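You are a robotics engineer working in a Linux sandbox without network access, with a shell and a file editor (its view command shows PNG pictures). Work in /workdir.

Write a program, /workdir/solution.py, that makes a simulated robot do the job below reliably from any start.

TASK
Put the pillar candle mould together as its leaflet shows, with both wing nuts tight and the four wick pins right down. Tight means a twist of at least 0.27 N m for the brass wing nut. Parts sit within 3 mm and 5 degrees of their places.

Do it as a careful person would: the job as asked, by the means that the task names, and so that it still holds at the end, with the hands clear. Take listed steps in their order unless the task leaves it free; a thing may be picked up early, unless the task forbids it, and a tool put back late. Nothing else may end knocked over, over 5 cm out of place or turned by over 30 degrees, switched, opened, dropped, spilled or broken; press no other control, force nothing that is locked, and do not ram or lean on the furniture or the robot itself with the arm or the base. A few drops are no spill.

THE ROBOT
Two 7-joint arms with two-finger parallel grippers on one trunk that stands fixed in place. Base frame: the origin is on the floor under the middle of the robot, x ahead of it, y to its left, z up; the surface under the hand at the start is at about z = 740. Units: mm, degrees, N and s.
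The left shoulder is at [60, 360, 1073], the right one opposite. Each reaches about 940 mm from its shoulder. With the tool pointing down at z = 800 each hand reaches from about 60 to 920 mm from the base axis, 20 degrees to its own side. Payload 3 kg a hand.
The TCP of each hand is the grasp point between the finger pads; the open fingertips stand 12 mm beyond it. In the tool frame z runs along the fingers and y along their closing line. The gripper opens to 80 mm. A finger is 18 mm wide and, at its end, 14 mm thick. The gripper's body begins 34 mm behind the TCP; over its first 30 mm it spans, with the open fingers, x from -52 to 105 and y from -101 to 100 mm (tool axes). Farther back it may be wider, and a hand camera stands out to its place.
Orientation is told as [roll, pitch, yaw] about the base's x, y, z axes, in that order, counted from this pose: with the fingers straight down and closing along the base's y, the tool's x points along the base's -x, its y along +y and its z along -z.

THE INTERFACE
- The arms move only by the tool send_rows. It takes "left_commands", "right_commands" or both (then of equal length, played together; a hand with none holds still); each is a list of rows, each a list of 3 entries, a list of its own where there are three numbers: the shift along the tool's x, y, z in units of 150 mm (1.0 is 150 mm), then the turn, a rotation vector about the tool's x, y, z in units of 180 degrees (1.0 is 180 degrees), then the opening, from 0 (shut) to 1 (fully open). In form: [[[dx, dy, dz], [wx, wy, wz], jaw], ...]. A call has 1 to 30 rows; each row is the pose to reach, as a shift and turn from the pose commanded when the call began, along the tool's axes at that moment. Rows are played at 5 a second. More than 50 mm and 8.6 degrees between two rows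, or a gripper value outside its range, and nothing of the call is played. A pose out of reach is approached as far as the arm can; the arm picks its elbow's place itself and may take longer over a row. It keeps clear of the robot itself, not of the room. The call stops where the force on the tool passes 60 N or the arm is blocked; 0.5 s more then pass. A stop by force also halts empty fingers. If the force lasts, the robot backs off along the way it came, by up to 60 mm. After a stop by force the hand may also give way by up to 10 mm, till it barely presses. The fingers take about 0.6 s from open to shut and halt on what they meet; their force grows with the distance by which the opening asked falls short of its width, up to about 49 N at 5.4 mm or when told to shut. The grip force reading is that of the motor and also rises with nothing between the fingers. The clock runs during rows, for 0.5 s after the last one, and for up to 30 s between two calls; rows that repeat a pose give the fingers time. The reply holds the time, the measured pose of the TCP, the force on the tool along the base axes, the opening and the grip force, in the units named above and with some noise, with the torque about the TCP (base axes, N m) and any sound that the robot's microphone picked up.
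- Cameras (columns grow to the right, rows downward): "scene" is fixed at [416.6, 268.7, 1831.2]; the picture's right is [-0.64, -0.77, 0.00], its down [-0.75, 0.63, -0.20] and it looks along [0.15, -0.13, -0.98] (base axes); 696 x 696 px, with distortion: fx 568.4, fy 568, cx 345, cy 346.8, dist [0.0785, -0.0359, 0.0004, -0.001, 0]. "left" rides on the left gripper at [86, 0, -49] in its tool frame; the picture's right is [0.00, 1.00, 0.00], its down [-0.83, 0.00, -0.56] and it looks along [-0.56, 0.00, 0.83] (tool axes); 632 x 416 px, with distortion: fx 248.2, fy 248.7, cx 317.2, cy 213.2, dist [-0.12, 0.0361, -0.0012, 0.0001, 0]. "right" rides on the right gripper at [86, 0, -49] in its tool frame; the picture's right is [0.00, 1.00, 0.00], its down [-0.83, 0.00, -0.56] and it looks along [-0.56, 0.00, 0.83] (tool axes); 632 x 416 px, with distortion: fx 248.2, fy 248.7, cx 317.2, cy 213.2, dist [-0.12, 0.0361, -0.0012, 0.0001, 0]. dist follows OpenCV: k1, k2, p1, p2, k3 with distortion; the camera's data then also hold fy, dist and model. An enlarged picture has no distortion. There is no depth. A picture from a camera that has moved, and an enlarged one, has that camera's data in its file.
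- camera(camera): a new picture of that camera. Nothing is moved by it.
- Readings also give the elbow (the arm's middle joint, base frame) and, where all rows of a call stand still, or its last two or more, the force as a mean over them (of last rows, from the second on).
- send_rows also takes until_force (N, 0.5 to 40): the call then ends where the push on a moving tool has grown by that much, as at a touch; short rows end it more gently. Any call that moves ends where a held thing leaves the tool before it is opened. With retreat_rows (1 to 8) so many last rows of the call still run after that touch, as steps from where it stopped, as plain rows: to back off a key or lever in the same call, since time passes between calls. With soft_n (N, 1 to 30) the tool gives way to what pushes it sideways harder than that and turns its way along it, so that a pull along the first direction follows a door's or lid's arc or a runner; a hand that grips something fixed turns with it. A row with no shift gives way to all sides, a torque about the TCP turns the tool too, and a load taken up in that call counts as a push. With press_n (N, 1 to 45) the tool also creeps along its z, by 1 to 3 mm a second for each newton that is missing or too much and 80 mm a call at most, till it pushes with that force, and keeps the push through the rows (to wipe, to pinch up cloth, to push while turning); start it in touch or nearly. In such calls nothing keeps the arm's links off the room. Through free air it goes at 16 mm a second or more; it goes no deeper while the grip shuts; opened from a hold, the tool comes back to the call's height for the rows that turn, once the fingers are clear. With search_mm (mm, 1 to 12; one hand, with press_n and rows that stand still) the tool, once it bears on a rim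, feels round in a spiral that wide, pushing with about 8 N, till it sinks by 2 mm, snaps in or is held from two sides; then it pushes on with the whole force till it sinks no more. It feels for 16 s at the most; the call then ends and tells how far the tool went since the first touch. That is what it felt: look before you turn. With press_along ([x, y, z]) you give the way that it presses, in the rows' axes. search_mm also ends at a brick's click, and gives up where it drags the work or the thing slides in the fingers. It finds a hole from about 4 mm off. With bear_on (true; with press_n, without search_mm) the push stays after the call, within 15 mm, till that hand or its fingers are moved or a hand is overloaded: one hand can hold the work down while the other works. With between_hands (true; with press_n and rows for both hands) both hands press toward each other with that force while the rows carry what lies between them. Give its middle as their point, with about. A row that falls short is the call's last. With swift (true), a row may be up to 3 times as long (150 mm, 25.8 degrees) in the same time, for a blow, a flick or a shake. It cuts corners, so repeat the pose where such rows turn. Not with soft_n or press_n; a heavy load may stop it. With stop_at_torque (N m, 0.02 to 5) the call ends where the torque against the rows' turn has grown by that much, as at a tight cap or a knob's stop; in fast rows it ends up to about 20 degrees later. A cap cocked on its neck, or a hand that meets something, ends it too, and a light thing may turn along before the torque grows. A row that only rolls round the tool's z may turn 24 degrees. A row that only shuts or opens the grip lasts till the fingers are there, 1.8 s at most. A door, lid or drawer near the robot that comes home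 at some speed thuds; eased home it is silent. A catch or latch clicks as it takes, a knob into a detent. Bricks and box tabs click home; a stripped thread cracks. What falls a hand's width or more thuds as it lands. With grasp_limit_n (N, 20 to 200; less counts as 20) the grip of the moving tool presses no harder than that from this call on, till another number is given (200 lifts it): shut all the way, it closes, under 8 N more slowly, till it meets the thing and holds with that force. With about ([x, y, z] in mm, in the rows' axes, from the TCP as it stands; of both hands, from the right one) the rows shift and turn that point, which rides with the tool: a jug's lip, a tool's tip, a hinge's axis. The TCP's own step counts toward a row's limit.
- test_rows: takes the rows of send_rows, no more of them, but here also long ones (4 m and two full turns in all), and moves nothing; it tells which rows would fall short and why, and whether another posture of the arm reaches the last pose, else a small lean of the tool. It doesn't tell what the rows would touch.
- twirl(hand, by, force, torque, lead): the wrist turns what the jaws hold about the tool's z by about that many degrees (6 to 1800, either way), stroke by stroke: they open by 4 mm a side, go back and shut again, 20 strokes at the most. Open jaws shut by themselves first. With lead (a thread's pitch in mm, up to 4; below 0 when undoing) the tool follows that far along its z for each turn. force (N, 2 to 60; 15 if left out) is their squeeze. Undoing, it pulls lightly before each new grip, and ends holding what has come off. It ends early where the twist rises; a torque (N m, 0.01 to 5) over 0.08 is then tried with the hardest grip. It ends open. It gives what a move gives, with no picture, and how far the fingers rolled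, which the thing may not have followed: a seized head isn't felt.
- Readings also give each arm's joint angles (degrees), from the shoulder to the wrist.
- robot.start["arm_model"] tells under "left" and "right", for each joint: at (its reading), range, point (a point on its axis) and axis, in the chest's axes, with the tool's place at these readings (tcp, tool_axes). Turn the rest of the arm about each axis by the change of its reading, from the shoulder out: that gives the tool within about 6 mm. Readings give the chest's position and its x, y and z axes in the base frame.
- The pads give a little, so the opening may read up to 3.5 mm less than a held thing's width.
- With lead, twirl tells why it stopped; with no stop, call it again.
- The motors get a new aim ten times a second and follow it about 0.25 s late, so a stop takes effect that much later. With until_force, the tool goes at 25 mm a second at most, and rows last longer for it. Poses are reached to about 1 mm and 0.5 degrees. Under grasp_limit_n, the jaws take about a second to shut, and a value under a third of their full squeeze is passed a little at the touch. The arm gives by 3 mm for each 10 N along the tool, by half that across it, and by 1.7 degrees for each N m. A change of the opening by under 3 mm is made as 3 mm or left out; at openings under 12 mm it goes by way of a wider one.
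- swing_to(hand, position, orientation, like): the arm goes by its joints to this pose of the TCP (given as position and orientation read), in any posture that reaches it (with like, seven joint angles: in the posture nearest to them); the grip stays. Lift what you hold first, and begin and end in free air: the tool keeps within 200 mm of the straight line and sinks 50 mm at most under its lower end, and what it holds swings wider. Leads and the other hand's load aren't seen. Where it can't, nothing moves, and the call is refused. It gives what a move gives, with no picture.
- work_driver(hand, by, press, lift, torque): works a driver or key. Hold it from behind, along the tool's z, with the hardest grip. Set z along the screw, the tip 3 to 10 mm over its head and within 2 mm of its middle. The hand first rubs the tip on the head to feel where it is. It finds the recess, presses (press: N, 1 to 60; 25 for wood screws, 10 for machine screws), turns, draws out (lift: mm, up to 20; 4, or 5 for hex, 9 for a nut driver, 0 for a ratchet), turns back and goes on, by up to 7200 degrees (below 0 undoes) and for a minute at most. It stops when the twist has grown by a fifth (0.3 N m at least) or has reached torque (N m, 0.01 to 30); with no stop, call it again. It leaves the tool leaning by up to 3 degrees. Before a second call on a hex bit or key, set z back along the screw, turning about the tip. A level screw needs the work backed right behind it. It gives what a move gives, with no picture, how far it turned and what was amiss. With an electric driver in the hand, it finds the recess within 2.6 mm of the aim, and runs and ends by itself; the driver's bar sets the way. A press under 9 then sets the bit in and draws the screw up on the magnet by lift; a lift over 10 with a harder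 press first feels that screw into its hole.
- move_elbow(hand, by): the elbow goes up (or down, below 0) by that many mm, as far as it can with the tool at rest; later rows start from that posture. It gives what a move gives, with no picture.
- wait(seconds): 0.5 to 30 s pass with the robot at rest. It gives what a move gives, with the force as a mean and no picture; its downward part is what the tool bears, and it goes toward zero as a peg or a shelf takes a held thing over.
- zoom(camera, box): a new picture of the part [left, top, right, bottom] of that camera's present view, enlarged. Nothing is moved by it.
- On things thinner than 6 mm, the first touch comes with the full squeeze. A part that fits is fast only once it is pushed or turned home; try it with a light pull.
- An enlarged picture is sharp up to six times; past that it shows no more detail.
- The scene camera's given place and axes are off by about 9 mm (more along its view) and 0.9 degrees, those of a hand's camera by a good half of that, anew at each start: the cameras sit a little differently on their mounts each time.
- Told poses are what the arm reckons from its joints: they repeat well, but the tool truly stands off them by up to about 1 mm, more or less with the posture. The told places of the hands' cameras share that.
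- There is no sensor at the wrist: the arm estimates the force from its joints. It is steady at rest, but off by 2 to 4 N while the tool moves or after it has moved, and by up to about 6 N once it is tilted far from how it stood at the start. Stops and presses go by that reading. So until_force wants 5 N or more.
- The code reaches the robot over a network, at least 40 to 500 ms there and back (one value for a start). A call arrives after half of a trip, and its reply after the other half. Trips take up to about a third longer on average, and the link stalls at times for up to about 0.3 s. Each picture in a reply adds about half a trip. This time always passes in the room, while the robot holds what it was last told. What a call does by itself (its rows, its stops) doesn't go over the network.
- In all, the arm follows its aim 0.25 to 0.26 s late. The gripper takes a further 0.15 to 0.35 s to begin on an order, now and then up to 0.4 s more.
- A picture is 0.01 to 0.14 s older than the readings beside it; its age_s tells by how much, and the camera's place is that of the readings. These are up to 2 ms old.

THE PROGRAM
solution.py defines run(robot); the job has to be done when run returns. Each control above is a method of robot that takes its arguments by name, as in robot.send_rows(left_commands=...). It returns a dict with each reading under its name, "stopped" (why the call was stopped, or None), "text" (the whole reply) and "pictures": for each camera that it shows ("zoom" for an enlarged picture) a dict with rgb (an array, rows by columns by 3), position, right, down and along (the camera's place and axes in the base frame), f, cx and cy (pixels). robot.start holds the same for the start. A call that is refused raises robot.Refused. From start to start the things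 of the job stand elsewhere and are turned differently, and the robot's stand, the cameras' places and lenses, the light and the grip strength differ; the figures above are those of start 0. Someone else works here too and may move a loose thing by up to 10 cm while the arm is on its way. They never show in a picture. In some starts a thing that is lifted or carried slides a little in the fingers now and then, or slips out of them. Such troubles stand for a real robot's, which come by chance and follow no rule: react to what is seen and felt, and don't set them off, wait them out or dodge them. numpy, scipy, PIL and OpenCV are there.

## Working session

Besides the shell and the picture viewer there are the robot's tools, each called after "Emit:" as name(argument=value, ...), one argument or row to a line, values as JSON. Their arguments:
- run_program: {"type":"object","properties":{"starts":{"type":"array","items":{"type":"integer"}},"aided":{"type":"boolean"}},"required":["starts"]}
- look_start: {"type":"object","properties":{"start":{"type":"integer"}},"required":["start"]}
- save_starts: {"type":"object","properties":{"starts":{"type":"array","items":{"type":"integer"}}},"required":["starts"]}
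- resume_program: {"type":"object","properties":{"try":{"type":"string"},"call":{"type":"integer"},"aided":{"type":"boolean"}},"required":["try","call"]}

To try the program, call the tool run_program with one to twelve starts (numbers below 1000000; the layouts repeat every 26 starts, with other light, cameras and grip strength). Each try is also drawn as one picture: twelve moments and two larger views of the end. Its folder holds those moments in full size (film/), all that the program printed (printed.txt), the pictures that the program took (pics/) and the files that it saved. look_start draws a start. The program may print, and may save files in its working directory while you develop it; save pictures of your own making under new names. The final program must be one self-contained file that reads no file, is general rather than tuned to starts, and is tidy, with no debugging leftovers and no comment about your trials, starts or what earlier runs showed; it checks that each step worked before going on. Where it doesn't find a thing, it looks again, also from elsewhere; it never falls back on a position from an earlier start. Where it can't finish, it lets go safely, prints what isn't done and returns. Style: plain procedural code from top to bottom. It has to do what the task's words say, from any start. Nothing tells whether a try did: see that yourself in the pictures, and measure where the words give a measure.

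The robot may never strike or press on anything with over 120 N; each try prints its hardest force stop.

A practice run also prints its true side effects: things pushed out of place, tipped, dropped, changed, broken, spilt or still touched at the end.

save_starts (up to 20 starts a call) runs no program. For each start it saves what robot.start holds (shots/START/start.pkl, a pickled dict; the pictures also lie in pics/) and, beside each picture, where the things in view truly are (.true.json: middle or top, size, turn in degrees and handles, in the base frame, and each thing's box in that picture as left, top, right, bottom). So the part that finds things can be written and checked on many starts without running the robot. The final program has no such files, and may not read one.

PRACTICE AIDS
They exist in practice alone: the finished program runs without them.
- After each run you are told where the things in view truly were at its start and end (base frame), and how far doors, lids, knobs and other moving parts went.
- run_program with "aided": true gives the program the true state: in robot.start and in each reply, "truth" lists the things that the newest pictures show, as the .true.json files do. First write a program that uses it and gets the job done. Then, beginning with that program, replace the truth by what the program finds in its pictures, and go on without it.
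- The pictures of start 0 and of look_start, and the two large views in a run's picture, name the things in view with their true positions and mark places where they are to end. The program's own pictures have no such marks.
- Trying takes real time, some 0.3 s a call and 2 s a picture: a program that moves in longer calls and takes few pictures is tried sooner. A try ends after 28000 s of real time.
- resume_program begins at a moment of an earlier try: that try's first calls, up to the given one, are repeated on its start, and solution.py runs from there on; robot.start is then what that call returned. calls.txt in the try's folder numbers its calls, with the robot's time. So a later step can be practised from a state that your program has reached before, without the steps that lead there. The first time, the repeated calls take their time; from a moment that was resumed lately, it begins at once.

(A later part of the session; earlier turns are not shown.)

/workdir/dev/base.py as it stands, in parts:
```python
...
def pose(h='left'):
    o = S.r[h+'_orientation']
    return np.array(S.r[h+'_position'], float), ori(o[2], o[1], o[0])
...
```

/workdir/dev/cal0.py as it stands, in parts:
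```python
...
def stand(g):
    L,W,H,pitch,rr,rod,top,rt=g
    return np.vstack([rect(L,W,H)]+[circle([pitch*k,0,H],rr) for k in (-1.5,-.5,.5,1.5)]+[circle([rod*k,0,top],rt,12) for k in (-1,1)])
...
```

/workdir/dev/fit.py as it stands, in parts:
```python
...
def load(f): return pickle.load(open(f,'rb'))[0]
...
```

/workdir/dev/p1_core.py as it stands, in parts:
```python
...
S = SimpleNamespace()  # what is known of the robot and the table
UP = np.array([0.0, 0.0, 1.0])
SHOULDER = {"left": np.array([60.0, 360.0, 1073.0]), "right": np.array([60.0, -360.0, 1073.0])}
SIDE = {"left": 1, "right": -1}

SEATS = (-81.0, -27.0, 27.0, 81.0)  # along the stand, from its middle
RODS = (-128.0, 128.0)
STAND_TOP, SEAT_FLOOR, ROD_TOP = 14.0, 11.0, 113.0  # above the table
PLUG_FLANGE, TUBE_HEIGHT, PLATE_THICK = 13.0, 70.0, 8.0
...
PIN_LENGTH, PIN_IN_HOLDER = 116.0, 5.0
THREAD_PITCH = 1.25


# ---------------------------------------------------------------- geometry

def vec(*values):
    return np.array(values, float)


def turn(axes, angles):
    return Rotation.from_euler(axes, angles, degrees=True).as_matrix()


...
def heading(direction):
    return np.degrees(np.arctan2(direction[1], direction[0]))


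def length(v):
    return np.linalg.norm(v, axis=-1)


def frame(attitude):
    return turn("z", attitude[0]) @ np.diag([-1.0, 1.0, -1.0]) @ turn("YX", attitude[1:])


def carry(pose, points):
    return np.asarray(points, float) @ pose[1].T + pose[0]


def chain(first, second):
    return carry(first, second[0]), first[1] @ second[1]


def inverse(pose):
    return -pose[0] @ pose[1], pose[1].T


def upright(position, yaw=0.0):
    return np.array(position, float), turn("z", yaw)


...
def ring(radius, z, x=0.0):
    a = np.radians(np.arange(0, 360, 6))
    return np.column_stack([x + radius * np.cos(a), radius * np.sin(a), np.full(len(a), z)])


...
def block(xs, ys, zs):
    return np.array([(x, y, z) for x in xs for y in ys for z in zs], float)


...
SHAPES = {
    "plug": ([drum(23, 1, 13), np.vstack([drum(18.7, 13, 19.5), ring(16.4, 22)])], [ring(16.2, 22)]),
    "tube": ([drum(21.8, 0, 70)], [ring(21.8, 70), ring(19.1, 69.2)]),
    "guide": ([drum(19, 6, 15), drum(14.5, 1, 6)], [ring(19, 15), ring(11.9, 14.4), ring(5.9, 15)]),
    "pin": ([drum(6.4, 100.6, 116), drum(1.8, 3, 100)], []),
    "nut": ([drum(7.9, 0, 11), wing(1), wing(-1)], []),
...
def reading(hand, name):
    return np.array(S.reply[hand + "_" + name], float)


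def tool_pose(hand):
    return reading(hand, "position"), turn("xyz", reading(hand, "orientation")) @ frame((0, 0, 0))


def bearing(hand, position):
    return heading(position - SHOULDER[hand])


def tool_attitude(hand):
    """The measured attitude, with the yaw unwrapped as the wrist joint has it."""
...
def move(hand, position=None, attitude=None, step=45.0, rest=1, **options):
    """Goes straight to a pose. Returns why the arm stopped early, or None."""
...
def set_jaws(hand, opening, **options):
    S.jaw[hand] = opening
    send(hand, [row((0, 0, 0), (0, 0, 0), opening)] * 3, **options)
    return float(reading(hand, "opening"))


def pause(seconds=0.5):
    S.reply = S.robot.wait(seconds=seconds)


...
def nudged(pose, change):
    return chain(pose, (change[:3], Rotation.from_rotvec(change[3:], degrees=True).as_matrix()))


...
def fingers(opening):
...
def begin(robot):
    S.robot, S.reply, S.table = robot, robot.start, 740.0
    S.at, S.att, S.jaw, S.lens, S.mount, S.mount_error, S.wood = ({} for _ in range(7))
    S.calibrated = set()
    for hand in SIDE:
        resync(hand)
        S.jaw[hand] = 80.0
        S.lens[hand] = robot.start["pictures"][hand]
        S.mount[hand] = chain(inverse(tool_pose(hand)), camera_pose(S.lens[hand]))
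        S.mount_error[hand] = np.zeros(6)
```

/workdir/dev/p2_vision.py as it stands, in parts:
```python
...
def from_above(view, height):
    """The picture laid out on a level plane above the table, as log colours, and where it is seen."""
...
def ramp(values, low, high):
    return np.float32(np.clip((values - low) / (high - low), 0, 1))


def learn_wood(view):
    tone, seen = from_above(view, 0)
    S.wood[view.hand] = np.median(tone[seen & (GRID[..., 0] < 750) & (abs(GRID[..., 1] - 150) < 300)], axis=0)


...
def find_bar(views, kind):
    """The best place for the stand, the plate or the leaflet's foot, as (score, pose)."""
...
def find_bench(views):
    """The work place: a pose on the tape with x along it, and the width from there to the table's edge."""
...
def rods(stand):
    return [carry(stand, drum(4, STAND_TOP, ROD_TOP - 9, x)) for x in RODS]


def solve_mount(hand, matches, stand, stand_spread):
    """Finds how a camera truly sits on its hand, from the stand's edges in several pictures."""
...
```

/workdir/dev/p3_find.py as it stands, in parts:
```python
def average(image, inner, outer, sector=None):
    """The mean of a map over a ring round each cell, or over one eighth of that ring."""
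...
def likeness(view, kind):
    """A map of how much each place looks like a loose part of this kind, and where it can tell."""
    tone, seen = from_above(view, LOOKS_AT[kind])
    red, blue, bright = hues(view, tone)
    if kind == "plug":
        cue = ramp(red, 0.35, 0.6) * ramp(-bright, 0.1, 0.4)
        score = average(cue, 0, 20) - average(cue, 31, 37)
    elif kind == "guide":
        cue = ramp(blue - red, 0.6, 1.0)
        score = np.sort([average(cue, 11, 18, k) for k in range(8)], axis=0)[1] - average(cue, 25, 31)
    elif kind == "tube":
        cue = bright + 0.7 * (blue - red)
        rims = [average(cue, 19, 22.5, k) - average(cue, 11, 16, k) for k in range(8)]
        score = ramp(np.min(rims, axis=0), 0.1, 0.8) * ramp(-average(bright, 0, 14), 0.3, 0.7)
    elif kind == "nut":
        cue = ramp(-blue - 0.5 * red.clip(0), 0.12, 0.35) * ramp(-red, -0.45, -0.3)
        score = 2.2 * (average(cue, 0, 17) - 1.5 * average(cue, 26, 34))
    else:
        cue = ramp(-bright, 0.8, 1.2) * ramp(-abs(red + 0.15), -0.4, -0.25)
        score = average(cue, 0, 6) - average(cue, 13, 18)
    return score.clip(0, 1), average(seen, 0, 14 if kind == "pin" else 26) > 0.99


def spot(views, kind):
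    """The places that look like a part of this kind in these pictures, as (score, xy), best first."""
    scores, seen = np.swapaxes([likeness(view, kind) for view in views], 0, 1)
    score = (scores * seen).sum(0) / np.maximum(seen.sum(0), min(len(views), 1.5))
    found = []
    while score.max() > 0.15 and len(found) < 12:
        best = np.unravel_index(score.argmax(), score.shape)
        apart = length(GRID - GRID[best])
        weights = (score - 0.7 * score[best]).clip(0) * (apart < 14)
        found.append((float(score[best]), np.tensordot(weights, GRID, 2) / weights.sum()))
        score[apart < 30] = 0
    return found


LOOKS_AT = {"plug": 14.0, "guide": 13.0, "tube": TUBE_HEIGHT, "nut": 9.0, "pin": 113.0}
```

```bash
cd /workdir/dev; python3 - <<'E'
s=open('p3_find.py').read()
s=s.replace('''

LOOKS_AT = {"plug": 14.0, "guide": 13.0, "tube": TUBE_HEIGHT, "nut": 9.0, "pin": 113.0}
''','')
s=s.replace("from_above(view, LOOKS_AT[kind])","from_above(view, SEEN_AT[kind])")
s=s.replace("""* ramp(-average(bright, 0, 14), 0.3, 0.7)
""","""* ramp(-average(bright, 0, 14), 0.3, 0.7)
        score *= ramp(-average(red, 0, 14), -0.3, -0.15)
""")
s=s.replace("""    found = []
""","""    across = (GRID - S.bench[0][:2]) @ S.bench[1][:2, 1]
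    score[(across < -60) | (across > S.bench_width)] = 0
    found = []
""")
open('p3_find.py','w').write(s)
s=open('p1_core.py').read()
s=s.replace('''THREAD_PITCH = 1.25
''','''THREAD_PITCH = 1.25
COUNT = {"plug": 4, "tube": 4, "nut": 2, "guide": 4, "pin": 4}
SEEN_AT = {"plug": 14.0, "tube": TUBE_HEIGHT, "nut": 9.0, "guide": 13.0, "pin": 113.0}  # heights of their tell-tales
''')
open('p1_core.py','w').write(s)
E
cat > p4_plan.py <<'E'


# ---------------------------------------------------------------- keeping clear of things

def shell(xs, ys, zs):
    """Points all over the faces of a box."""
    ticks = [np.linspace(low, high, int(abs(high - low) / 12) + 2) for low, high in (xs, ys, zs)]
    points = block(*ticks)
    return points[sum(np.isin(points[:, k], ticks[k][[0, -1]]) for k in range(3)) > 0]


HAND = np.vstack([shell((-22, 22), (-101, 101), (-34, -90)), shell((-52, -22), (-18, 18), (-44, -82)),
                  shell((78, 110), (-14, 14), (-47, -82)), shell((-20, 20), (45, 88), (-105, -135)),
                  *(shell((x, x + 12), (-12, 12), (-102 + x / 4, -110 + x / 4)) for x in (30, 45, 60)),
                  *(ring(45, z)[::3] for z in range(-100, -240, -20))])


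def wrist_place(hand, position, axes):
    """Where the arm's wrist joint lies when the tool stands like this."""
    top = position - 207 * axes[:, 2]
    outward = top - SHOULDER[hand]
    outward -= outward.dot(axes[:, 2]) * axes[:, 2]
    return top - 88 * outward / length(outward)


def in_reach(hand, position, attitude):
    stretch = length(wrist_place(hand, position, frame(attitude)) - SHOULDER[hand])
    return 230 < stretch < 709 and -197 < SIDE[hand] * (attitude[0] - bearing(hand, position)) < 107


def yaws(hand, position, step=10):
    """The yaws that the wrist can take at this place."""
    return bearing(hand, position) + SIDE[hand] * np.arange(-195, 106, step)


def hull_points(hand, position, attitude, opening, load=None):
    """Points on the outside of the hand, the lower arm and the load."""
    axes = frame(attitude)
    wrist = wrist_place(hand, position, axes)
    inward = (SHOULDER[hand] - wrist) / length(SHOULDER[hand] - wrist)
    girth = ring(62, 0)[::6] @ np.array([np.cross(inward, UP), np.cross(inward, np.cross(inward, UP)), inward])
    arm = [wrist + reach * inward + girth for reach in range(-40, 200, 30)]
    carried = [carry(load.held, solid[::3]) for solid in solids_of(load.kind)] if load else []
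    return np.vstack([carry((position, axes), np.vstack([HAND, *fingers(opening)[1:], *carried]))] + arm)


def solids_of(kind):
    return SHAPES[kind][0] or [shell((-142, 142), (-26, 26), (0, PLATE_THICK))]


def slab(pose, half, top, middle=(0, 0), slope=0.0, radius=0.0):
    """An obstacle that is solid all the way down, with its top this high above the pose."""
    x, y, _ = carry(pose, [*middle, 0])
    yaw = np.radians(heading(pose[1][:, 0]))
    return [x, y, np.cos(yaw), np.sin(yaw), *half, radius, pose[0][2] + top, slope]


def column(points):
    middle = (points[:, :2].min(0) + points[:, :2].max(0)) / 2
    return slab(upright([*middle, 0]), (0, 0), points[:, 2].max(), radius=length(points[:, :2] - middle).max())


def obstacles(but=None):
    found = S.scenery + [slab(S.stand, (148, 37), STAND_TOP)]
    found += [slab(S.stand, (0, 0), ROD_TOP, (x, 0), radius=4) for x in RODS]
    for part in S.parts:
        if part is not but and part.held is None:
            if part.kind == "plate":
                found.append(slab(part.pose, (142, 26), PLATE_THICK))
            else:
                found += [column(carry(part.pose, solid)) for solid in solids_of(part.kind)]
    return np.array(found)


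def gaps(points, around):
    """How far these points stay from each obstacle nearby."""
    near = length(around[:, :2] - points[0, :2]) < 420 + around[:, 4:6].max(1)
    x, y, cos, sin, half_u, half_v, radius, top, slope = np.float32(around[near]).T[:, :, None]
    px, py, pz = np.float32(points).T
    u, v = (px - x) * cos + (py - y) * sin, (py - y) * cos - (px - x) * sin
    a, b = abs(u) - half_u, abs(v) - half_v
    beside = np.hypot(a.clip(0), b.clip(0)) + np.maximum(a, b).clip(None, 0) - radius
    above = (pz - top - slope * v.clip(-half_v, half_v)) / np.hypot(1, slope)
    return np.maximum(beside, above).min(1)


def ranked(options, opening, but=None):
    """Sorts options (hand, position, attitude, cost) by cost and crowding; drops those that hit something."""
    around, rated = obstacles(but), []
    for hand, position, attitude, cost in options:
        if in_reach(hand, position, attitude):
            points = hull_points(hand, position, attitude, opening)
            gap = gaps(points, around)
            if gap.min() > 0.5 and points[:, 2].min() > S.table + 0.5:
                cost += (((16 - gap).clip(0) ** 2).sum() + 16 * abs(attitude[0] - S.att[hand][0]) / 180) / 16
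                rated.append(SimpleNamespace(hand=hand, position=position, attitude=vec(*attitude), cost=cost))
    return sorted(rated, key=lambda option: option.cost)


def load_of(hand):
    return next((part for part in S.parts if part.held is not None and part.hand == hand), None)


def route(hand, position, attitude):
    """Way points up, across and down to a pose, high enough for the hand and its load to pass over all."""
    def drawn_in(place):
        outward = (place - SHOULDER[hand]) * (1, 1, 0)
        return place - outward * max(1 - 770 / length(outward), 0)
    start, begin, around = S.at[hand], S.att[hand], obstacles()
    level = [(start, begin), (position, attitude)]
    if length(attitude - begin) > 15:
        level[1:1] = (drawn_in(start), begin), (drawn_in(position), attitude)
    steps = [(a + share * (b - a), p + share * (q - p)) for (a, p), (b, q) in zip(level, level[1:])
             for share in np.linspace(0, 1, int(2 + length(b - a) / 15 + length(q - p) / 8))]
    height = max(start[2], position[2])
    for place, turned in steps:
        while gaps(hull_points(hand, vec(*place[:2], height), turned, S.jaw[hand], load_of(hand)), around).min() < 18:
            height += 10
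    return [(vec(*place[:2], height), turned) for place, turned in level] + [(position, attitude)]


def travel(hand, position, attitude):
    """Goes to a pose by a clear way, with the other arm parked."""
    other = "right" if hand == "left" else "left"
    if length(S.at[other] - PARK[other]) > 20 and length(position - PARK[hand]) > 0:
        travel(other, PARK[other], (0, 0, 0))
    for place, turned in route(hand, vec(*position), vec(*attitude)):
        if length(place - S.at[hand]) > 0.2 or length(turned - S.att[hand]) > 0.2:
            stopped = move(hand, place, turned)
            if stopped:
                raise Trouble("the arm stopped on its way: " + stopped)
E
python3 - <<'E'
s=open('/workdir/dev/p1_core.py').read()
s=s.replace('''SIDE = {"left": 1, "right": -1}
''','''SIDE = {"left": 1, "right": -1}
PARK = {"left": np.array([380.0, 520.0, 1100.0]), "right": np.array([380.0, -520.0, 1100.0])}
''')
s=s.replace('''

# ---------------------------------------------------------------- geometry
''','''

class Trouble(Exception):
    """A step went wrong; the message says how."""


# ---------------------------------------------------------------- geometry
''')
s=s.replace("    S.calibrated = set()\n","    S.calibrated, S.parts, S.scenery = set(), [], []\n")
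open('/workdir/dev/p1_core.py','w').write(s)
E
cat > p5_survey.py <<'E'


# ---------------------------------------------------------------- getting to know the table

LOOKOUTS = (((560, 150, 1100), (0, 15, 0)), ((540, 380, 1080), (0, 15, 0)), ((750, 380, 1080), (0, 10, 0)),
            ((700, 30, 1080), (-20, 10, 0)), ((540, -40, 1080), (-10, 15, 0)))


def look_round(shift=(0, 0, 0)):
    """Pictures of the whole work place from high above."""
    views = []
    for position, attitude in LOOKOUTS:
        if move("left", vec(*position) + shift, attitude):
            raise Trouble("the arm can't get above the table")
        views.append(look("left"))
    return views


def stand_edges(views, spread, reach):
    """The stand's edges in those of the pictures that show it well."""
    fits = [fit([view], SHAPES["stand"], S.stand, spread, reach, rods(S.stand) + silhouettes()) for view in views]
    return [match for _, quality, matches in fits if quality > 0.6 for match in matches]


def silhouettes(but=None):
    """The solids of all parts, as they may hide something in a picture."""
    return [carry(part.pose, solid) for part in S.parts if part is not but for solid in solids_of(part.kind)]


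def touch_down(hand, position, force=8.0):
    """Moves slowly to a place. Returns the height at which the tool touched something, or None."""
    if not move(hand, position, step=8, rest=2, until_force=force):
        return None
    return S.at[hand][2]


def calibrate_left(views):
    """Finds the stand, the table's height and how the left camera sits on its hand."""
    matches = stand_edges(views, (10, 10, 10, 0.7, 0.7, 3), 25)
    S.stand = solve_mount("left", matches, S.stand, vec(30, 30, 30, 5))
    for yaw in (0, -90, -180, 80):
        for height in (340, 170):
            move("left", vec(*S.stand[0][:2], S.stand[0][2] + height), (yaw, 0, 0))
        matches += stand_edges([look("left"), look("left", S.stand[0] + 14 * UP, 70)], (3, 3, 3, 0.5, 0.5, 1), 6)
    S.stand = solve_mount("left", matches, S.stand, vec(30, 30, 30, 5))
    return matches
E
cat > x_hook.py <<'E'


import pickle, time
np.set_printoptions(suppress=True, linewidth=200, precision=2)
_n = [0]
def dump(view, name=None):
    d = dict(vars(view)); d.pop('soft'); d.pop('tone', None)
    pickle.dump(d, open((name or 'v%03d' % view.n) + '.pkl', 'wb'))
_look = look
def look(*a, **k):
    v = _look(*a, **k); v.n = _n[0]; _n[0] += 1; dump(v); return v
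def info(hand='left'):
    return f"p{reading(hand,'position')} a{tool_attitude(hand)} F{reading(hand,'contact_force')} T{reading(hand,'torque')} o{reading(hand,'opening')} g{reading(hand,'gripper_force')} t{S.reply['clock']}"
def save_state(name):
    d = {k: v for k, v in vars(S).items() if k not in ('robot', 'reply')}
    pickle.dump(d, open(name + '.state', 'wb'))
E
cat > x_run.py <<'E'


def run(robot):
    begin(robot)
    move('right', PARK['right'], (0, 0, 0))
    V = look_round()
    learn_wood(V[0]); sc, S.stand = find_bar(V, 'stand')
    M = calibrate_left(V)
    print(len(M), S.stand[0], heading(S.stand[1][:, 0]), S.mount_error['left'])
    yaw = heading(S.stand[1][:, 0]) + 90
    set_jaws('left', 0); print(info())
    for name, p, z, f in (('stand', (0, 0), 14, 8), ('stand', (0, 0), 14, 5), ('stand', (0, 0), 14, 15), ('seat', (27, 0), 11, 8), ('rod', (128, 0), 113, 8), ('table', (30, -120), 0, 8)):
        P = carry(S.stand, (*p, z + 12))
        move('left', vec(*S.at['left'][:2], 900), (yaw, 0, 0)); move('left', vec(*P[:2], 900), (yaw + 90 * (name == 'seat') * 0, 0, 0)); move('left', P + 10 * UP)
        print(name, 'before', info())
        h = touch_down('left', P - 8 * UP, f); print('  ', h, info(), S.reply['stopped'])
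        pause(1); print('  ', info())
    print(S.reply['text'])
    move('left', vec(*S.at['left'][:2], 950))
E
cat > mk.sh <<'E'
#!/bin/sh
cd /workdir/dev; cat p[0-9]_*.py "$@" > ../solution.py; python3 -m pyflakes ../solution.py 2>/dev/null | head; python3 -c "import ast;ast.parse(open('/workdir/solution.py').read())"
E
chmod +x mk.sh; ./mk.sh x_hook.py x_run.py
```

```text
(no output)
```

Emit:
run_program(
  starts=[0],
)

```text
start 0: the program ran to its end; ended at 96 s after 60 calls; force stops 0; side effects: none; picture: runs/009_start0/film.png
truly, at the start (base frame, mm): mould stand middle [670.0, 136.0, 796.0], turned -99.0 degrees; red tip plug middle [702.0, 510.0, 751.0], turned -131.0 degrees; mould tube middle [612.0, 506.0, 775.0], turned 60.0 degrees; blue pin guide middle [836.0, -110.0, 747.0], turned 60.0 degrees; wick pin middle [545.0, -138.0, 803.0], turned -65.0 degrees; red tip plug middle [764.0, 389.0, 751.0], turned 11.0 degrees; mould tube middle [509.0, 323.0, 775.0], turned 128.0 degrees; blue pin guide middle [551.0, 118.0, 747.0], turned 159.0 degrees; wick pin middle [583.0, -120.0, 803.0], turned -65.0 degrees; red tip plug middle [680.0, 358.0, 751.0], turned 70.0 degrees; mould tube middle [398.0, 386.0, 775.0], turned -179.0 degrees; blue pin guide middle [461.0, 66.0, 747.0], turned -54.0 degrees; wick pin middle [623.0, -100.0, 803.0], turned -65.0 degrees; red tip plug middle [842.0, 418.0, 751.0], turned -108.0 degrees; mould tube middle [907.0, 491.0, 775.0], turned 88.0 degrees; blue pin guide middle [586.0, 221.0, 747.0], turned 168.0 degrees
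truly, at the end (base frame, mm): mould stand middle [670.0, 132.0, 796.0], turned -99.0 degrees; red tip plug middle [702.0, 510.0, 751.0], turned -131.0 degrees; mould tube middle [612.0, 506.0, 775.0], turned 60.0 degrees; blue pin guide middle [836.0, -110.0, 747.0], turned 60.0 degrees; wick pin middle [545.0, -138.0, 803.0], turned -65.0 degrees; red tip plug middle [764.0, 389.0, 751.0], turned 11.0 degrees; mould tube middle [509.0, 323.0, 775.0], turned 128.0 degrees; blue pin guide middle [551.0, 118.0, 747.0], turned 159.0 degrees; wick pin middle [583.0, -120.0, 803.0], turned -65.0 degrees; red tip plug middle [680.0, 358.0, 751.0], turned 70.0 degrees; mould tube middle [398.0, 386.0, 775.0], turned -179.0 degrees; blue pin guide middle [461.0, 66.0, 747.0], turned -54.0 degrees; wick pin middle [623.0, -100.0, 803.0], turned -65.0 degrees; red tip plug middle [842.0, 418.0, 751.0], turned -108.0 degrees; mould tube middle [907.0, 491.0, 775.0], turned 88.0 degrees; blue pin guide middle [586.0, 221.0, 747.0], turned 168.0 degrees
anded pose now lies on the row's line, as far along as the tool got
   p[670.6 136.9 768. ] a[-9.  -0.   0.1] F[-1.4 -1.5  1.2] T[ 0.12 -0.38 -0.19] o0.0 g37.9 t63.4
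stand before p[669.6 137.  782.5] a[-9.   0.   0.1] F[-0.5 -0.4 -0.5] T[ 0.29 -0.27 -0.37] o0.0 g37.6 t67.6
   None p[670.1 137.  767.8] a[-9.  -0.   0.1] F[-2.6  0.4  8.8] T[ 0.18 -0.16 -0.24] o0.0 g37.8 t69.5 None
   p[670.1 137.  767.8] a[-9.  0.  0.] F[-2.6  0.3  8.7] T[ 0.18 -0.16 -0.23] o0.0 g37.5 t71.3
seat before p[666.2 111.2 778.9] a[-9.1 -0.2  0.3] F[-0.6  0.4  0.4] T[ 0.11 -0.36 -0.04] o0.0 g38.0 t75.5
   774.3 p[665.8 111.  774.3] a[-9.1 -0.2  0.2] F[-1.2 -0.5  0.5] T[ 0.21 -0.28 -0.12] o0.0 g38.0 t76.8 stopped in row 2 (left hand): the force on the tool changed by as much as was asked; the commanded pose now lies on the row's line, as far along as the tool got
   p[666.  111.1 774.6] a[-9.1 -0.2  0.1] F[-1.5 -0.7  0.7] T[ 0.2  -0.3  -0.13] o0.0 g37.5 t78.6
rod before p[649.4  10.6 880.8] a[-9.1  0.1 -0.1] F[-1.5  0.2  0.9] T[ 0.12 -0.54 -0.19] o0.0 g37.9 t82.9
   None p[649.6  10.6 865. ] a[-9.1  0.  -0.1] F[-1.8  0.1  5.4] T[-0.11 -0.24 -0.36] o0.0 g38.5 t84.8 None
   p[649.6  10.6 865. ] a[-9.1  0.  -0.1] F[-1.8  0.1  5.4] T[-0.11 -0.23 -0.37] o0.0 g37.9 t86.5
table before p[546.5 126.6 767.5] a[-9.1  0.1 -0.1] F[-1.5 -0.8  0.5] T[ 0.25 -0.47 -0.15] o0.0 g37.7 t91.0
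   766.7 p[546.8 126.3 766.7] a[-9.1  0.1 -0.1] F[-1.3 -0.8  0.5] T[ 0.1  -0.46 -0.06] o0.0 g38.0 t92.2 stopped in row 2 (left hand): the force on the tool changed by as much as was asked; the commanded pose now lies on the row's line, as far along as the tool got
   p[546.9 126.2 766.7] a[-9.1  0.1 -0.1] F[-1.2 -0.6  0.1] T[ 0.22 -0.34 -0.15] o0.0 g37.8 t93.9
clock: 93.9
left_position: [546.9, 126.2, 766.7]
left_orientation: [0.1, 0.1, -9.1]
left_contact_force: [-1.2, -0.6, 0.1]
left_mean force: [-1.41, -0.56, 0.69]
left_torque: [0.22, -0.34, -0.15]
left_opening: 0.0
left_gripper_force: 37.8
left_joint angles: [20.5, 31.3, 4.4, 127.1, -6.4, 21.9, 21.1]
left_elbow: [277.0, 272.1, 1300.0]
right_position: [379.9, -519.9, 1100.2]
right_orientation: [0.0, 0.0, 0.0]
right_contact_force: [-1.6, 0.6, -1.3]
right_mean force: [-1.58, 0.62, -1.34]
right_torque: [-0.16, -0.22, 0.0]
right_opening: 79.9
right_gripper_force: 0.0
right_joint angles: [-6.2, -37.4, -17.8, 147.8, -11.5, 68.7, -16.2]
right_elbow: [-71.9, -371.1, 1372.0]
chest position: [0.1, 0.0, 1073.0]
chest axes: [[1.0, 0.0, 0.0], [0.0, 1.0, 0.0], [0.0, 0.0, 1.0]]
```

```bash
cd /workdir/runs/009_start0; head -12 printed.txt | cut -c1-330; tail -32 calls.txt | cut -c1-200; ls pics | wc -l
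```

```text
13 [669.9  137.   746.39] -99.15530412580536 [ -0.98   2.82 -12.26   0.36   0.06   0.37]
p[669.4 136.6 915.9] a[80.1 -0.1  0. ] F[-1.1 -1.   0.4] T[ 0.15 -0.32 -0.05] o0.0 g37.7 t46.0
stand before p[670.1 136.3 782. ] a[-9.  -0.   0.1] F[-1.6 -1.7  1.7] T[ 0.17 -0.4  -0.15] o0.0 g37.6 t52.1
   768.1 p[670.4 136.1 768.1] a[-9.  -0.   0.1] F[-1.7 -1.5  2.2] T[ 0.12 -0.53 -0.04] o0.0 g37.9 t53.9 stopped in row 5 (left hand): the force on the tool changed by as much as was asked; the commanded pose now lies on the row's line, as far along as the tool got
   p[670.6 136.1 768.1] a[-9.  -0.   0.1] F[-1.7 -1.5  2.1] T[ 0.11 -0.54 -0.06] o0.0 g37.7 t55.7
stand before p[670.6 137.5 781.9] a[-9.  -0.   0.1] F[-1.4 -0.3  0.9] T[ 0.09 -0.49 -0.16] o0.0 g37.6 t60.0
   768.0 p[670.6 136.9 768. ] a[-9.  -0.   0.1] F[-1.3 -1.4  1.7] T[ 0.13 -0.39 -0.2 ] o0.0 g38.0 t61.7 stopped in row 4 (left hand): the force on the tool changed by as much as was asked; the commanded pose now lies on the row's line, as far along as the tool got
   p[670.6 136.9 768. ] a[-9.  -0.   0.1] F[-1.4 -1.5  1.2] T[ 0.12 -0.38 -0.19] o0.0 g37.9 t63.4
stand before p[669.6 137.  782.5] a[-9.   0.   0.1] F[-0.5 -0.4 -0.5] T[ 0.29 -0.27 -0.37] o0.0 g37.6 t67.6
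   None p[670.1 137.  767.8] a[-9.  -0.   0.1] F[-2.6  0.4  8.8] T[ 0.18 -0.16 -0.24] o0.0 g37.8 t69.5 None
   p[670.1 137.  767.8] a[-9.  0.  0.] F[-2.6  0.3  8.7] T[ 0.18 -0.16 -0.23] o0.0 g37.5 t71.3
seat before p[666.2 111.2 778.9] a[-9.1 -0.2  0.3] F[-0.6  0.4  0.4] T[ 0.11 -0.36 -0.04] o0.0 g38.0 t75.5
29 46.0 s send_rows
30 49.4 s send_rows
31 50.5 s send_rows
32 52.1 s send_rows
33 53.9 s send_rows
34 55.7 s wait
35 57.2 s send_rows
36 58.4 s send_rows
37 60.0 s send_rows
38 61.7 s send_rows
39 63.4 s wait
40 65.0 s send_rows
41 66.1 s send_rows
42 67.6 s send_rows
43 69.5 s send_rows
44 71.3 s wait
45 72.8 s send_rows
46 74.0 s send_rows
47 75.5 s send_rows
48 76.8 s send_rows
49 78.6 s wait
50 80.1 s send_rows
51 81.8 s send_rows
52 82.9 s send_rows
53 84.8 s send_rows
54 86.5 s wait
55 87.6 s send_rows
56 89.4 s send_rows
57 91.0 s send_rows
58 92.2 s send_rows
59 93.9 s wait
60 95.9 s send_rows
32
```

View /workdir/runs/009_start0/film.png

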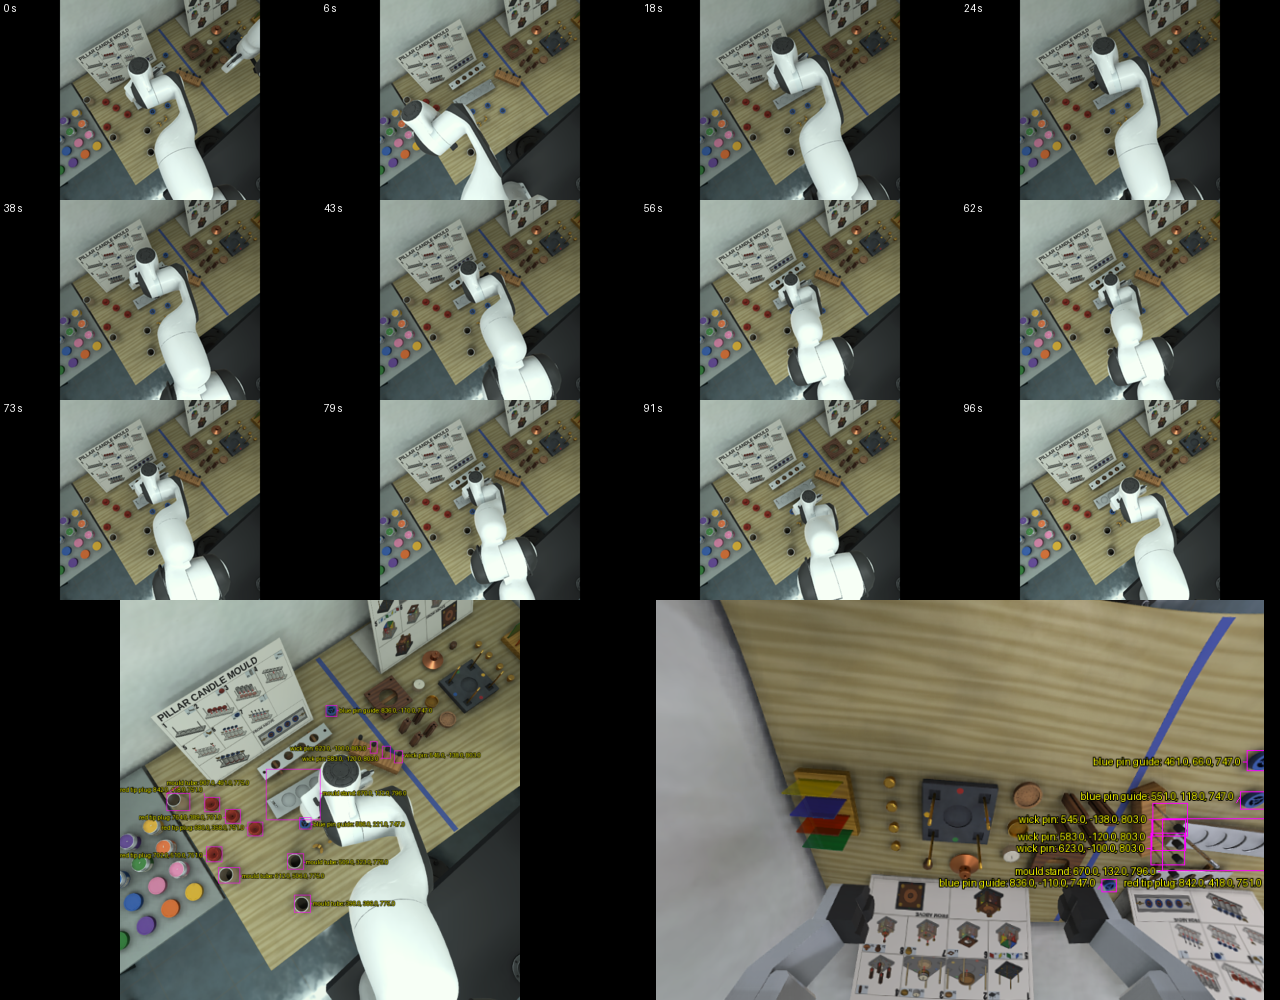

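```bash
cd /workdir/dev
sed -i 's/^STAND_TOP, SEAT_FLOOR, ROD_TOP = 14.0, 11.0, 113.0/STAND_TOP, SEAT_FLOOR, ROD_TOP = 16.0, 13.0, 113.0/' p1_core.py
cat > p5_survey.py <<'E'


# ---------------------------------------------------------------- getting to know the table

LOOKOUTS = (((560, 150, 1100), (0, 15, 0)), ((540, 380, 1080), (0, 15, 0)), ((750, 380, 1080), (0, 10, 0)),
            ((700, 30, 1080), (-20, 10, 0)), ((540, -40, 1080), (-10, 15, 0)))


def go(hand, position=None, attitude=None, **options):
    stopped = move(hand, position, attitude, **options)
    if stopped:
        raise Trouble("the arm stopped on its way: " + stopped)


def look_round(shift=(0, 0, 0)):
    """Pictures of the whole work place from high above."""
    views = []
    for position, attitude in LOOKOUTS:
        go("left", vec(*position) + shift, attitude)
        views.append(look("left"))
    return views


def silhouettes(but=None):
    """The solids of the parts, as they may hide something in a picture."""
    return [carry(part.pose, solid) for part in S.parts if part is not but for solid in solids_of(part.kind)]


def stand_edges(views, spread, reach):
    """The stand's edges in those of the pictures that show it well."""
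    fits = [fit([view], SHAPES["stand"], S.stand, spread, reach, rods(S.stand) + silhouettes()) for view in views]
    return [match for _, quality, matches in fits if quality > 0.6 for match in matches]


def calibrate_left(views):
    """Finds the stand, the table's height and how the left camera sits on its hand."""
    matches = stand_edges(views, (10, 10, 10, 0.7, 0.7, 3), 25)
    S.stand = solve_mount("left", matches, S.stand, vec(30, 30, 30, 5))
    for yaw in (-180, -90, 0, 80):
        go("left", vec(*S.stand[0][:2], S.at["left"][2]), (yaw, 0, 0))
        go("left", S.stand[0] + 175 * UP)
        matches += stand_edges([look("left"), look("left", S.stand[0] + STAND_TOP * UP, 70)], (3, 3, 3, 0.5, 0.5, 1), 6)
    S.stand = solve_mount("left", matches, S.stand, vec(30, 30, 30, 5))
    set_jaws("left", 0)
    go("left", carry(S.stand, (RODS[0], 0, 175)), (0, 0, 0))
    go("left", carry(S.stand, (RODS[0], 0, ROD_TOP + TIP + 20)))
    if not move("left", S.at["left"] - 50 * UP, step=5, until_force=7):
        raise Trouble("the stand's rod is not where it was seen")
    S.table = S.at["left"][2] - TIP - ROD_TOP
    go("left", S.at["left"] + 50 * UP)
    S.stand = solve_mount("left", matches, (vec(*S.stand[0][:2], S.table), S.stand[1]), vec(5, 5, 0.01, 2))
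    S.calibrated.add("left")
    for view in views:
        view.eye = nudged(view.told, S.mount_error["left"])


def new_part(kind, pose):
    S.parts.append(SimpleNamespace(kind=kind, pose=pose, held=None, hand=None, placed=False))


def loose(kind):
    return [part for part in S.parts if part.kind == kind and not part.placed]


def map_scenery(views):
    """Notes the leaflets, the neighbours' things, the pin holder and the plate's rest as obstacles."""
    _, leaflet = find_bar(views, "leaflet")
    foot = carry(inverse(S.bench), leaflet[0])[0]
    left_edge, back = S.bench_width, (S.bench[0], S.bench[1] @ turn("z", -90))
    pins = np.array([pin.pose[0] for pin in loose("pin")])
    holder = upright([*pins[:, :2].mean(0), S.table], heading(np.linalg.svd(pins - pins.mean(0))[2][0]))
    S.scenery = [slab(leaflet, (210, 72), 135, (0, 66), slope=1.83),
                 slab(back, (250, 72), 135, (380, foot + 70), slope=1.83),
                 slab(back, (250, 72), 135, (-left_edge - 320, foot + 70), slope=1.83),
                 slab(S.bench, (300, 250), 78, (foot - 120, -312)),
                 slab(S.bench, (300, 250), 55, (foot - 120, left_edge + 280)),
                 slab(holder, (90, 25), 40), slab(loose("plate")[0].pose, (95, 38), 0)]


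def survey():
    go("right", PARK["right"], (0, 0, 0))
    views = look_round()
    learn_wood(views[0])
    _, S.stand = find_bar(views, "stand")
    calibrate_left(views)
    S.bench, S.bench_width = find_bench(views)
    new_part("plate", find_bar(views, "plate")[1])
    for kind, count in COUNT.items():
        for score, place in spot(views, kind)[:count]:
            new_part(kind, upright([*place, S.table + PIN_IN_HOLDER * (kind == "pin")]))
    map_scenery(views)
E
python3 - <<'E'
s=open('p1_core.py').read()
s=s.replace('THREAD_PITCH = 1.25\n','THREAD_PITCH = 1.25\nTIP = 12.0  # from the TCP to the finger tips\n')
open('p1_core.py','w').write(s)
s=open('p4_plan.py').read()
s=s.replace('''            stopped = move(hand, place, turned)
            if stopped:
                raise Trouble("the arm stopped on its way: " + stopped)
''','''            go(hand, place, turned)
''')
open('p4_plan.py','w').write(s)
E
cat > p6_handle.py <<'E'


# ---------------------------------------------------------------- picking and placing

GRIP_HEIGHT = {"plug": 17.5, "tube": 58.0, "guide": 19.5, "pin": 115.0, "nut": 15.0}  # of the TCP over the part's foot
WIDTH = {"plug": 46.0, "tube": 43.0, "guide": 37.5, "pin": 13.0, "nut": 39.0}


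def extent(part):
    return carry(part.pose, np.vstack(solids_of(part.kind)))


def sight(part, view, spread, reach, axes=np.eye(3)):
    """Fits a part's pose to a picture. Returns whether the part is there."""
    blockers = rods(S.stand) + [piece for piece in silhouettes(part) if in_front(view, piece, part)]
    pose, quality, _ = fit([view], SHAPES[part.kind], part.pose, spread, reach, blockers, axes)
    if quality > 0.6:
        part.pose = pose
    return quality > 0.6


def in_front(view, piece, part):
    return length(piece - view.eye[0]).min() < length(extent(part) - view.eye[0]).min()


def check_load(part, view):
    """Measures how a part lies in the fingers."""
    part.pose = chain(view.tool, part.held)
    if not sight(part, view, (3, 0.4, 1.5, 0.4, 2, 1), 6, view.tool[1]):
        raise Trouble("the " + part.kind + " is not seen in the fingers")
    part.held = chain(inverse(view.tool), part.pose)


def grips(part, hands, tilts):
    position = part.pose[0] + GRIP_HEIGHT[part.kind] * UP
    for hand in hands:
        for tilt in tilts:
            for yaw in yaws(hand, position):
                outward = -np.sign(tilt) * np.cos(np.radians(yaw - bearing(hand, position)))
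                if abs(tilt) <= 20 or outward > 0.3:
                    yield hand, position, (yaw, tilt, 0), 4 * (tilt != 0) + abs(tilt) / 10 + 8 * (hand == "right")


def pick(part, hands=("left", "right"), tilts=(0, 10, -10, 20, -20, 30, 40, 48)):
    opening = WIDTH[part.kind] + 14
    options = ranked(grips(part, hands, tilts), opening, part)
    if not options:
        raise Trouble("there is no room to grip the " + part.kind)
    grip = options[0]
    hand, before = grip.hand, part.pose[0]
    S.jaw[hand] = opening
    travel(hand, grip.position + 75 * UP, grip.attitude)
    if not sight(part, look(hand, extent(part), 30), (5, 5, 0.2, 0.1, 0.1, 1), 12):
        raise Trouble("the " + part.kind + " is not where it was")
    position = grip.position + part.pose[0] - before
    go(hand, position + 40 * UP)
    go(hand, position, step=8, until_force=10)
    width = set_jaws(hand, 0)
    if abs(width - WIDTH[part.kind] + 1) > 4:
        raise Trouble("the grip on the " + part.kind + " failed")
    shift, axes = chain(inverse(tool_pose(hand)), part.pose)
    part.hand, part.held = hand, (shift * (1, 0, 1), axes)
    go(hand, position + 30 * UP, step=15)
    check_load(part, look(hand, carry(tool_pose(hand), carry(part.held, np.vstack(solids_of(part.kind)))), 12))
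    return grip


def carrying(part, place, yaw):
    """The tool's position and attitude that stand a held part upright at a place."""
    x, y, z = part.held[1][:, 2]
    attitude = vec(yaw, heading((np.hypot(y, z), x)), heading((-z, -y)))
    return place - frame(attitude) @ part.held[0], attitude


def let_go(part, extra=10):
    hand = part.hand
    part.pose = chain(tool_pose(hand), part.held)
    set_jaws(hand, WIDTH[part.kind] + extra)
    part.held = None
    go(hand, S.at[hand] + 60 * UP, step=20)


def best_yaw(part, place):
    options = ((part.hand, *carrying(part, place, yaw), 0) for yaw in yaws(part.hand, place, 6))
    options = ranked(options, WIDTH[part.kind] + 10)
    if not options:
        raise Trouble("there is no room to put the " + part.kind + " down")
    return options[0]


def relay(part):
    """Stands a held part on a free spot that the left hand reaches from straight above."""
    around, hand = obstacles(), part.hand
    spots = block(np.arange(420, 640, 20), np.arange(-100, 520, 20), (S.table,))
    room = np.array([gaps(spot[None], around).min() for spot in spots]).clip(None, 90)
    worth = room - length(spots - part.pose[0]) / 50 - (length((spots - SHOULDER[hand])[:, :2]) - 720).clip(0)
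    place = spots[worth.argmax()]
    pose = best_yaw(part, place)
    travel(hand, pose.position + 25 * UP, pose.attitude)
    check_load(part, look(hand))
    position, attitude = carrying(part, place, pose.attitude[0])
    go(hand, position + 8 * UP, attitude)
    go(hand, position - 0.8 * UP, step=4)
    let_go(part)
    part.pose = upright([*part.pose[0][:2], S.table])


def fetch(part):
    """Takes a part into the left hand from straight above, by way of a free spot if need be."""
    grip = pick(part)
    if grip.hand != "left" or grip.attitude[1] != 0:
        relay(part)
        pick(part, ["left"], [0])


def sight_stand(view):
    pose, quality, _ = fit([view], SHAPES["stand"], S.stand, (1.5, 1.5, 0.05, 0.02, 0.02, 0.4), 4,
                           rods(S.stand) + silhouettes())
    if quality < 0.6:
        raise Trouble("the stand is not where it was")
    S.stand = pose


def seat_plug(plug, seat):
    fetch(plug)
    pose = best_yaw(plug, carry(S.stand, (seat, 0, SEAT_FLOOR)))
    travel("left", pose.position + 45 * UP, pose.attitude)
    view = look("left", np.vstack([carry(tool_pose("left"), plug.held[0])[None], carry(S.stand, ring(24, STAND_TOP, seat))]), 40)
    check_load(plug, view)
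    sight_stand(view)
    position, attitude = carrying(plug, carry(S.stand, (seat, 0, SEAT_FLOOR)), pose.attitude[0])
    go("left", position + 8 * UP, attitude)
    go("left", position - 2.5 * UP, step=3)
    print("plug depth", (reading("left", "position") - position), reading("left", "contact_force"))
    let_go(plug)
    plug.placed = True
    plug.pose = upright(carry(S.stand, (seat, 0, SEAT_FLOOR)))
    sight(plug, look("left", extent(plug), 25), (2, 2, 0.2, 0.1, 0.1, 1), 3)
    print("plug at", carry(inverse(S.stand), plug.pose[0]))


def seat_tube(tube, plug):
    fetch(tube)
    pose = best_yaw(tube, plug.pose[0] + PLUG_FLANGE * UP)
    travel("left", pose.position + 60 * UP, pose.attitude)
    check_load(tube, look("left"))
    sight(plug, look("left", extent(plug), 25), (2, 2, 0.2, 0.1, 0.1, 1), 3)
    position, attitude = carrying(tube, plug.pose[0] + PLUG_FLANGE * UP, pose.attitude[0])
    go("left", position + 14 * UP, attitude)
    for z in (8, 5, 2, -1, -3, -6):
        go("left", position + z * UP, step=3)
        print("tube depth", z, (reading("left", "position") - position), reading("left", "contact_force"))
    let_go(tube)
    tube.placed = True
E
cat >> x_hook.py <<'E'
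_fit = fit
_names = {id(v): k for k, v in SHAPES.items()}
def fit(views, shape, guess, spread, reach=0.0, blockers=(), axes=np.eye(3)):
    pose, q, m = _fit(views, shape, guess, spread, reach, blockers, axes)
    if S.parts:
        d = (pose[0] - guess[0]) @ axes; r = Rotation.from_matrix(pose[1] @ guess[1].T).as_rotvec(degrees=True) @ axes
        LOG(f"  fit {_names.get(id(shape))} v{views[0].n} q{q:.2f} n{sum(len(x[1]) for x in m)} d{d} r{r}")
        for v in views:
            pickle.dump((_names.get(id(shape)), guess, spread, reach, list(blockers), axes, pose, q), open(f'f{v.n:03d}_{_names.get(id(shape))}_{len(_log)}.pkl', 'wb'))
    return pose, q, m
_log = []
def LOG(s):
    _log.append(s); open('log.txt', 'a').write(s + '\n')
_send = send
def send(hand, rows, **o):
    r = _send(hand, rows, **o)
    LOG(f"    {hand[0]} {len(rows)}r {info(hand)} {o or ''} {(r or '')[:110]}")
    return r
def wrap_log(name):
    f = globals()[name]
    def g(*a, **k):
        LOG(f"{name} " + ' '.join(f"{x.kind}@{x.pose[0]}" if hasattr(x, 'kind') else str(x)[:40] for x in a)); t = time.time()
        r = f(*a, **k)
        return r
    globals()[name] = g
print = LOG
E
cat > x_run.py <<'E'


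for n in ('pick', 'relay', 'seat_plug', 'seat_tube'): wrap_log(n)
def run(robot):
    begin(robot)
    survey()
    print(f"{S.table} {S.stand[0]} {S.mount_error}")
    for p in S.parts: print(f"{p.kind} {p.pose[0]}")
    save_state('survey')
    plugs = sorted(loose('plug'), key=lambda p: length(p.pose[0] - S.stand[0]))
    for p, seat in zip(plugs, SEATS):
        seat_plug(p, seat)
    save_state('plugs')
    for t, p in zip(sorted(loose('tube'), key=lambda p: length(p.pose[0] - S.stand[0])), plugs):
        seat_tube(t, p)
    travel('left', S.stand[0] + 300 * UP, (0, 0, 0)); look('left')
    save_state('tubes')
E
sed -i 's/^def LOG(s):/def LOG(*a):\n    s = " ".join(map(str, a))/' x_hook.py
./mk.sh x_hook.py x_run.py
```

```text
(no output)
```

Emit:
run_program(
  starts=[0],
)

```text
start 0: the program crashed; ended at 63 s after 40 calls; force stops 0; side effects: pm plug2 is still touched; picture: runs/010_start0/film.png
truly, at the start (base frame, mm): mould stand middle [670.0, 136.0, 796.0], turned -99.0 degrees; red tip plug middle [702.0, 510.0, 751.0], turned -131.0 degrees; mould tube middle [612.0, 506.0, 775.0], turned 60.0 degrees; blue pin guide middle [836.0, -110.0, 747.0], turned 60.0 degrees; wick pin middle [545.0, -138.0, 803.0], turned -65.0 degrees; red tip plug middle [764.0, 389.0, 751.0], turned 11.0 degrees; mould tube middle [509.0, 323.0, 775.0], turned 128.0 degrees; blue pin guide middle [551.0, 118.0, 747.0], turned 159.0 degrees; wick pin middle [583.0, -120.0, 803.0], turned -65.0 degrees; red tip plug middle [680.0, 358.0, 751.0], turned 70.0 degrees; mould tube middle [398.0, 386.0, 775.0], turned -179.0 degrees; blue pin guide middle [461.0, 66.0, 747.0], turned -54.0 degrees; wick pin middle [623.0, -100.0, 803.0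], turned -65.0 degrees; red tip plug middle [842.0, 418.0, 751.0], turned -108.0 degrees; mould tube middle [907.0, 491.0, 775.0], turned 88.0 degrees; blue pin guide middle [586.0, 221.0, 747.0], turned 168.0 degrees
truly, at the end (base frame, mm): mould stand middle [670.0, 136.0, 796.0], turned -99.0 degrees; red tip plug middle [702.0, 510.0, 751.0], turned -131.0 degrees; mould tube middle [612.0, 506.0, 775.0], turned 60.0 degrees; blue pin guide middle [836.0, -110.0, 747.0], turned 60.0 degrees; wick pin middle [545.0, -138.0, 803.0], turned -65.0 degrees; red tip plug middle [764.0, 389.0, 751.0], turned 11.0 degrees; mould tube middle [509.0, 323.0, 775.0], turned 128.0 degrees; blue pin guide middle [551.0, 118.0, 747.0], turned 159.0 degrees; wick pin middle [583.0, -120.0, 803.0], turned -65.0 degrees; red tip plug middle [680.0, 357.0, 751.0], turned 70.0 degrees; mould tube middle [398.0, 386.0, 775.0], turned -179.0 degrees; blue pin guide middle [461.0, 66.0, 747.0], turned -54.0 degrees; wick pin middle [623.0, -100.0, 803.0], turned -65.0 degrees; red tip plug middle [842.0, 418.0, 751.0], turned -108.0 degrees; mould tube middle [907.0, 491.0, 775.0], turned 88.0 degrees; blue pin guide middle [586.0, 221.0, 747.0], turned 168.0 degrees
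Traceback (most recent call last):
  File "solution.py", line 945, in run
    seat_plug(p, seat)
    ~~~~~~~~~^^^^^^^^^
  File "solution.py", line 930, in g
    r = f(*a, **k)
  File "solution.py", line 861, in seat_plug
    fetch(plug)
    ~~~~~^^^^^^
  File "solution.py", line 846, in fetch
    grip = pick(part)
  File "solution.py", line 930, in g
    r = f(*a, **k)
  File "solution.py", line 796, in pick
    raise Trouble("the grip on the " + part.kind + " failed")
<run_path>.Trouble: the grip on the plug failed
```

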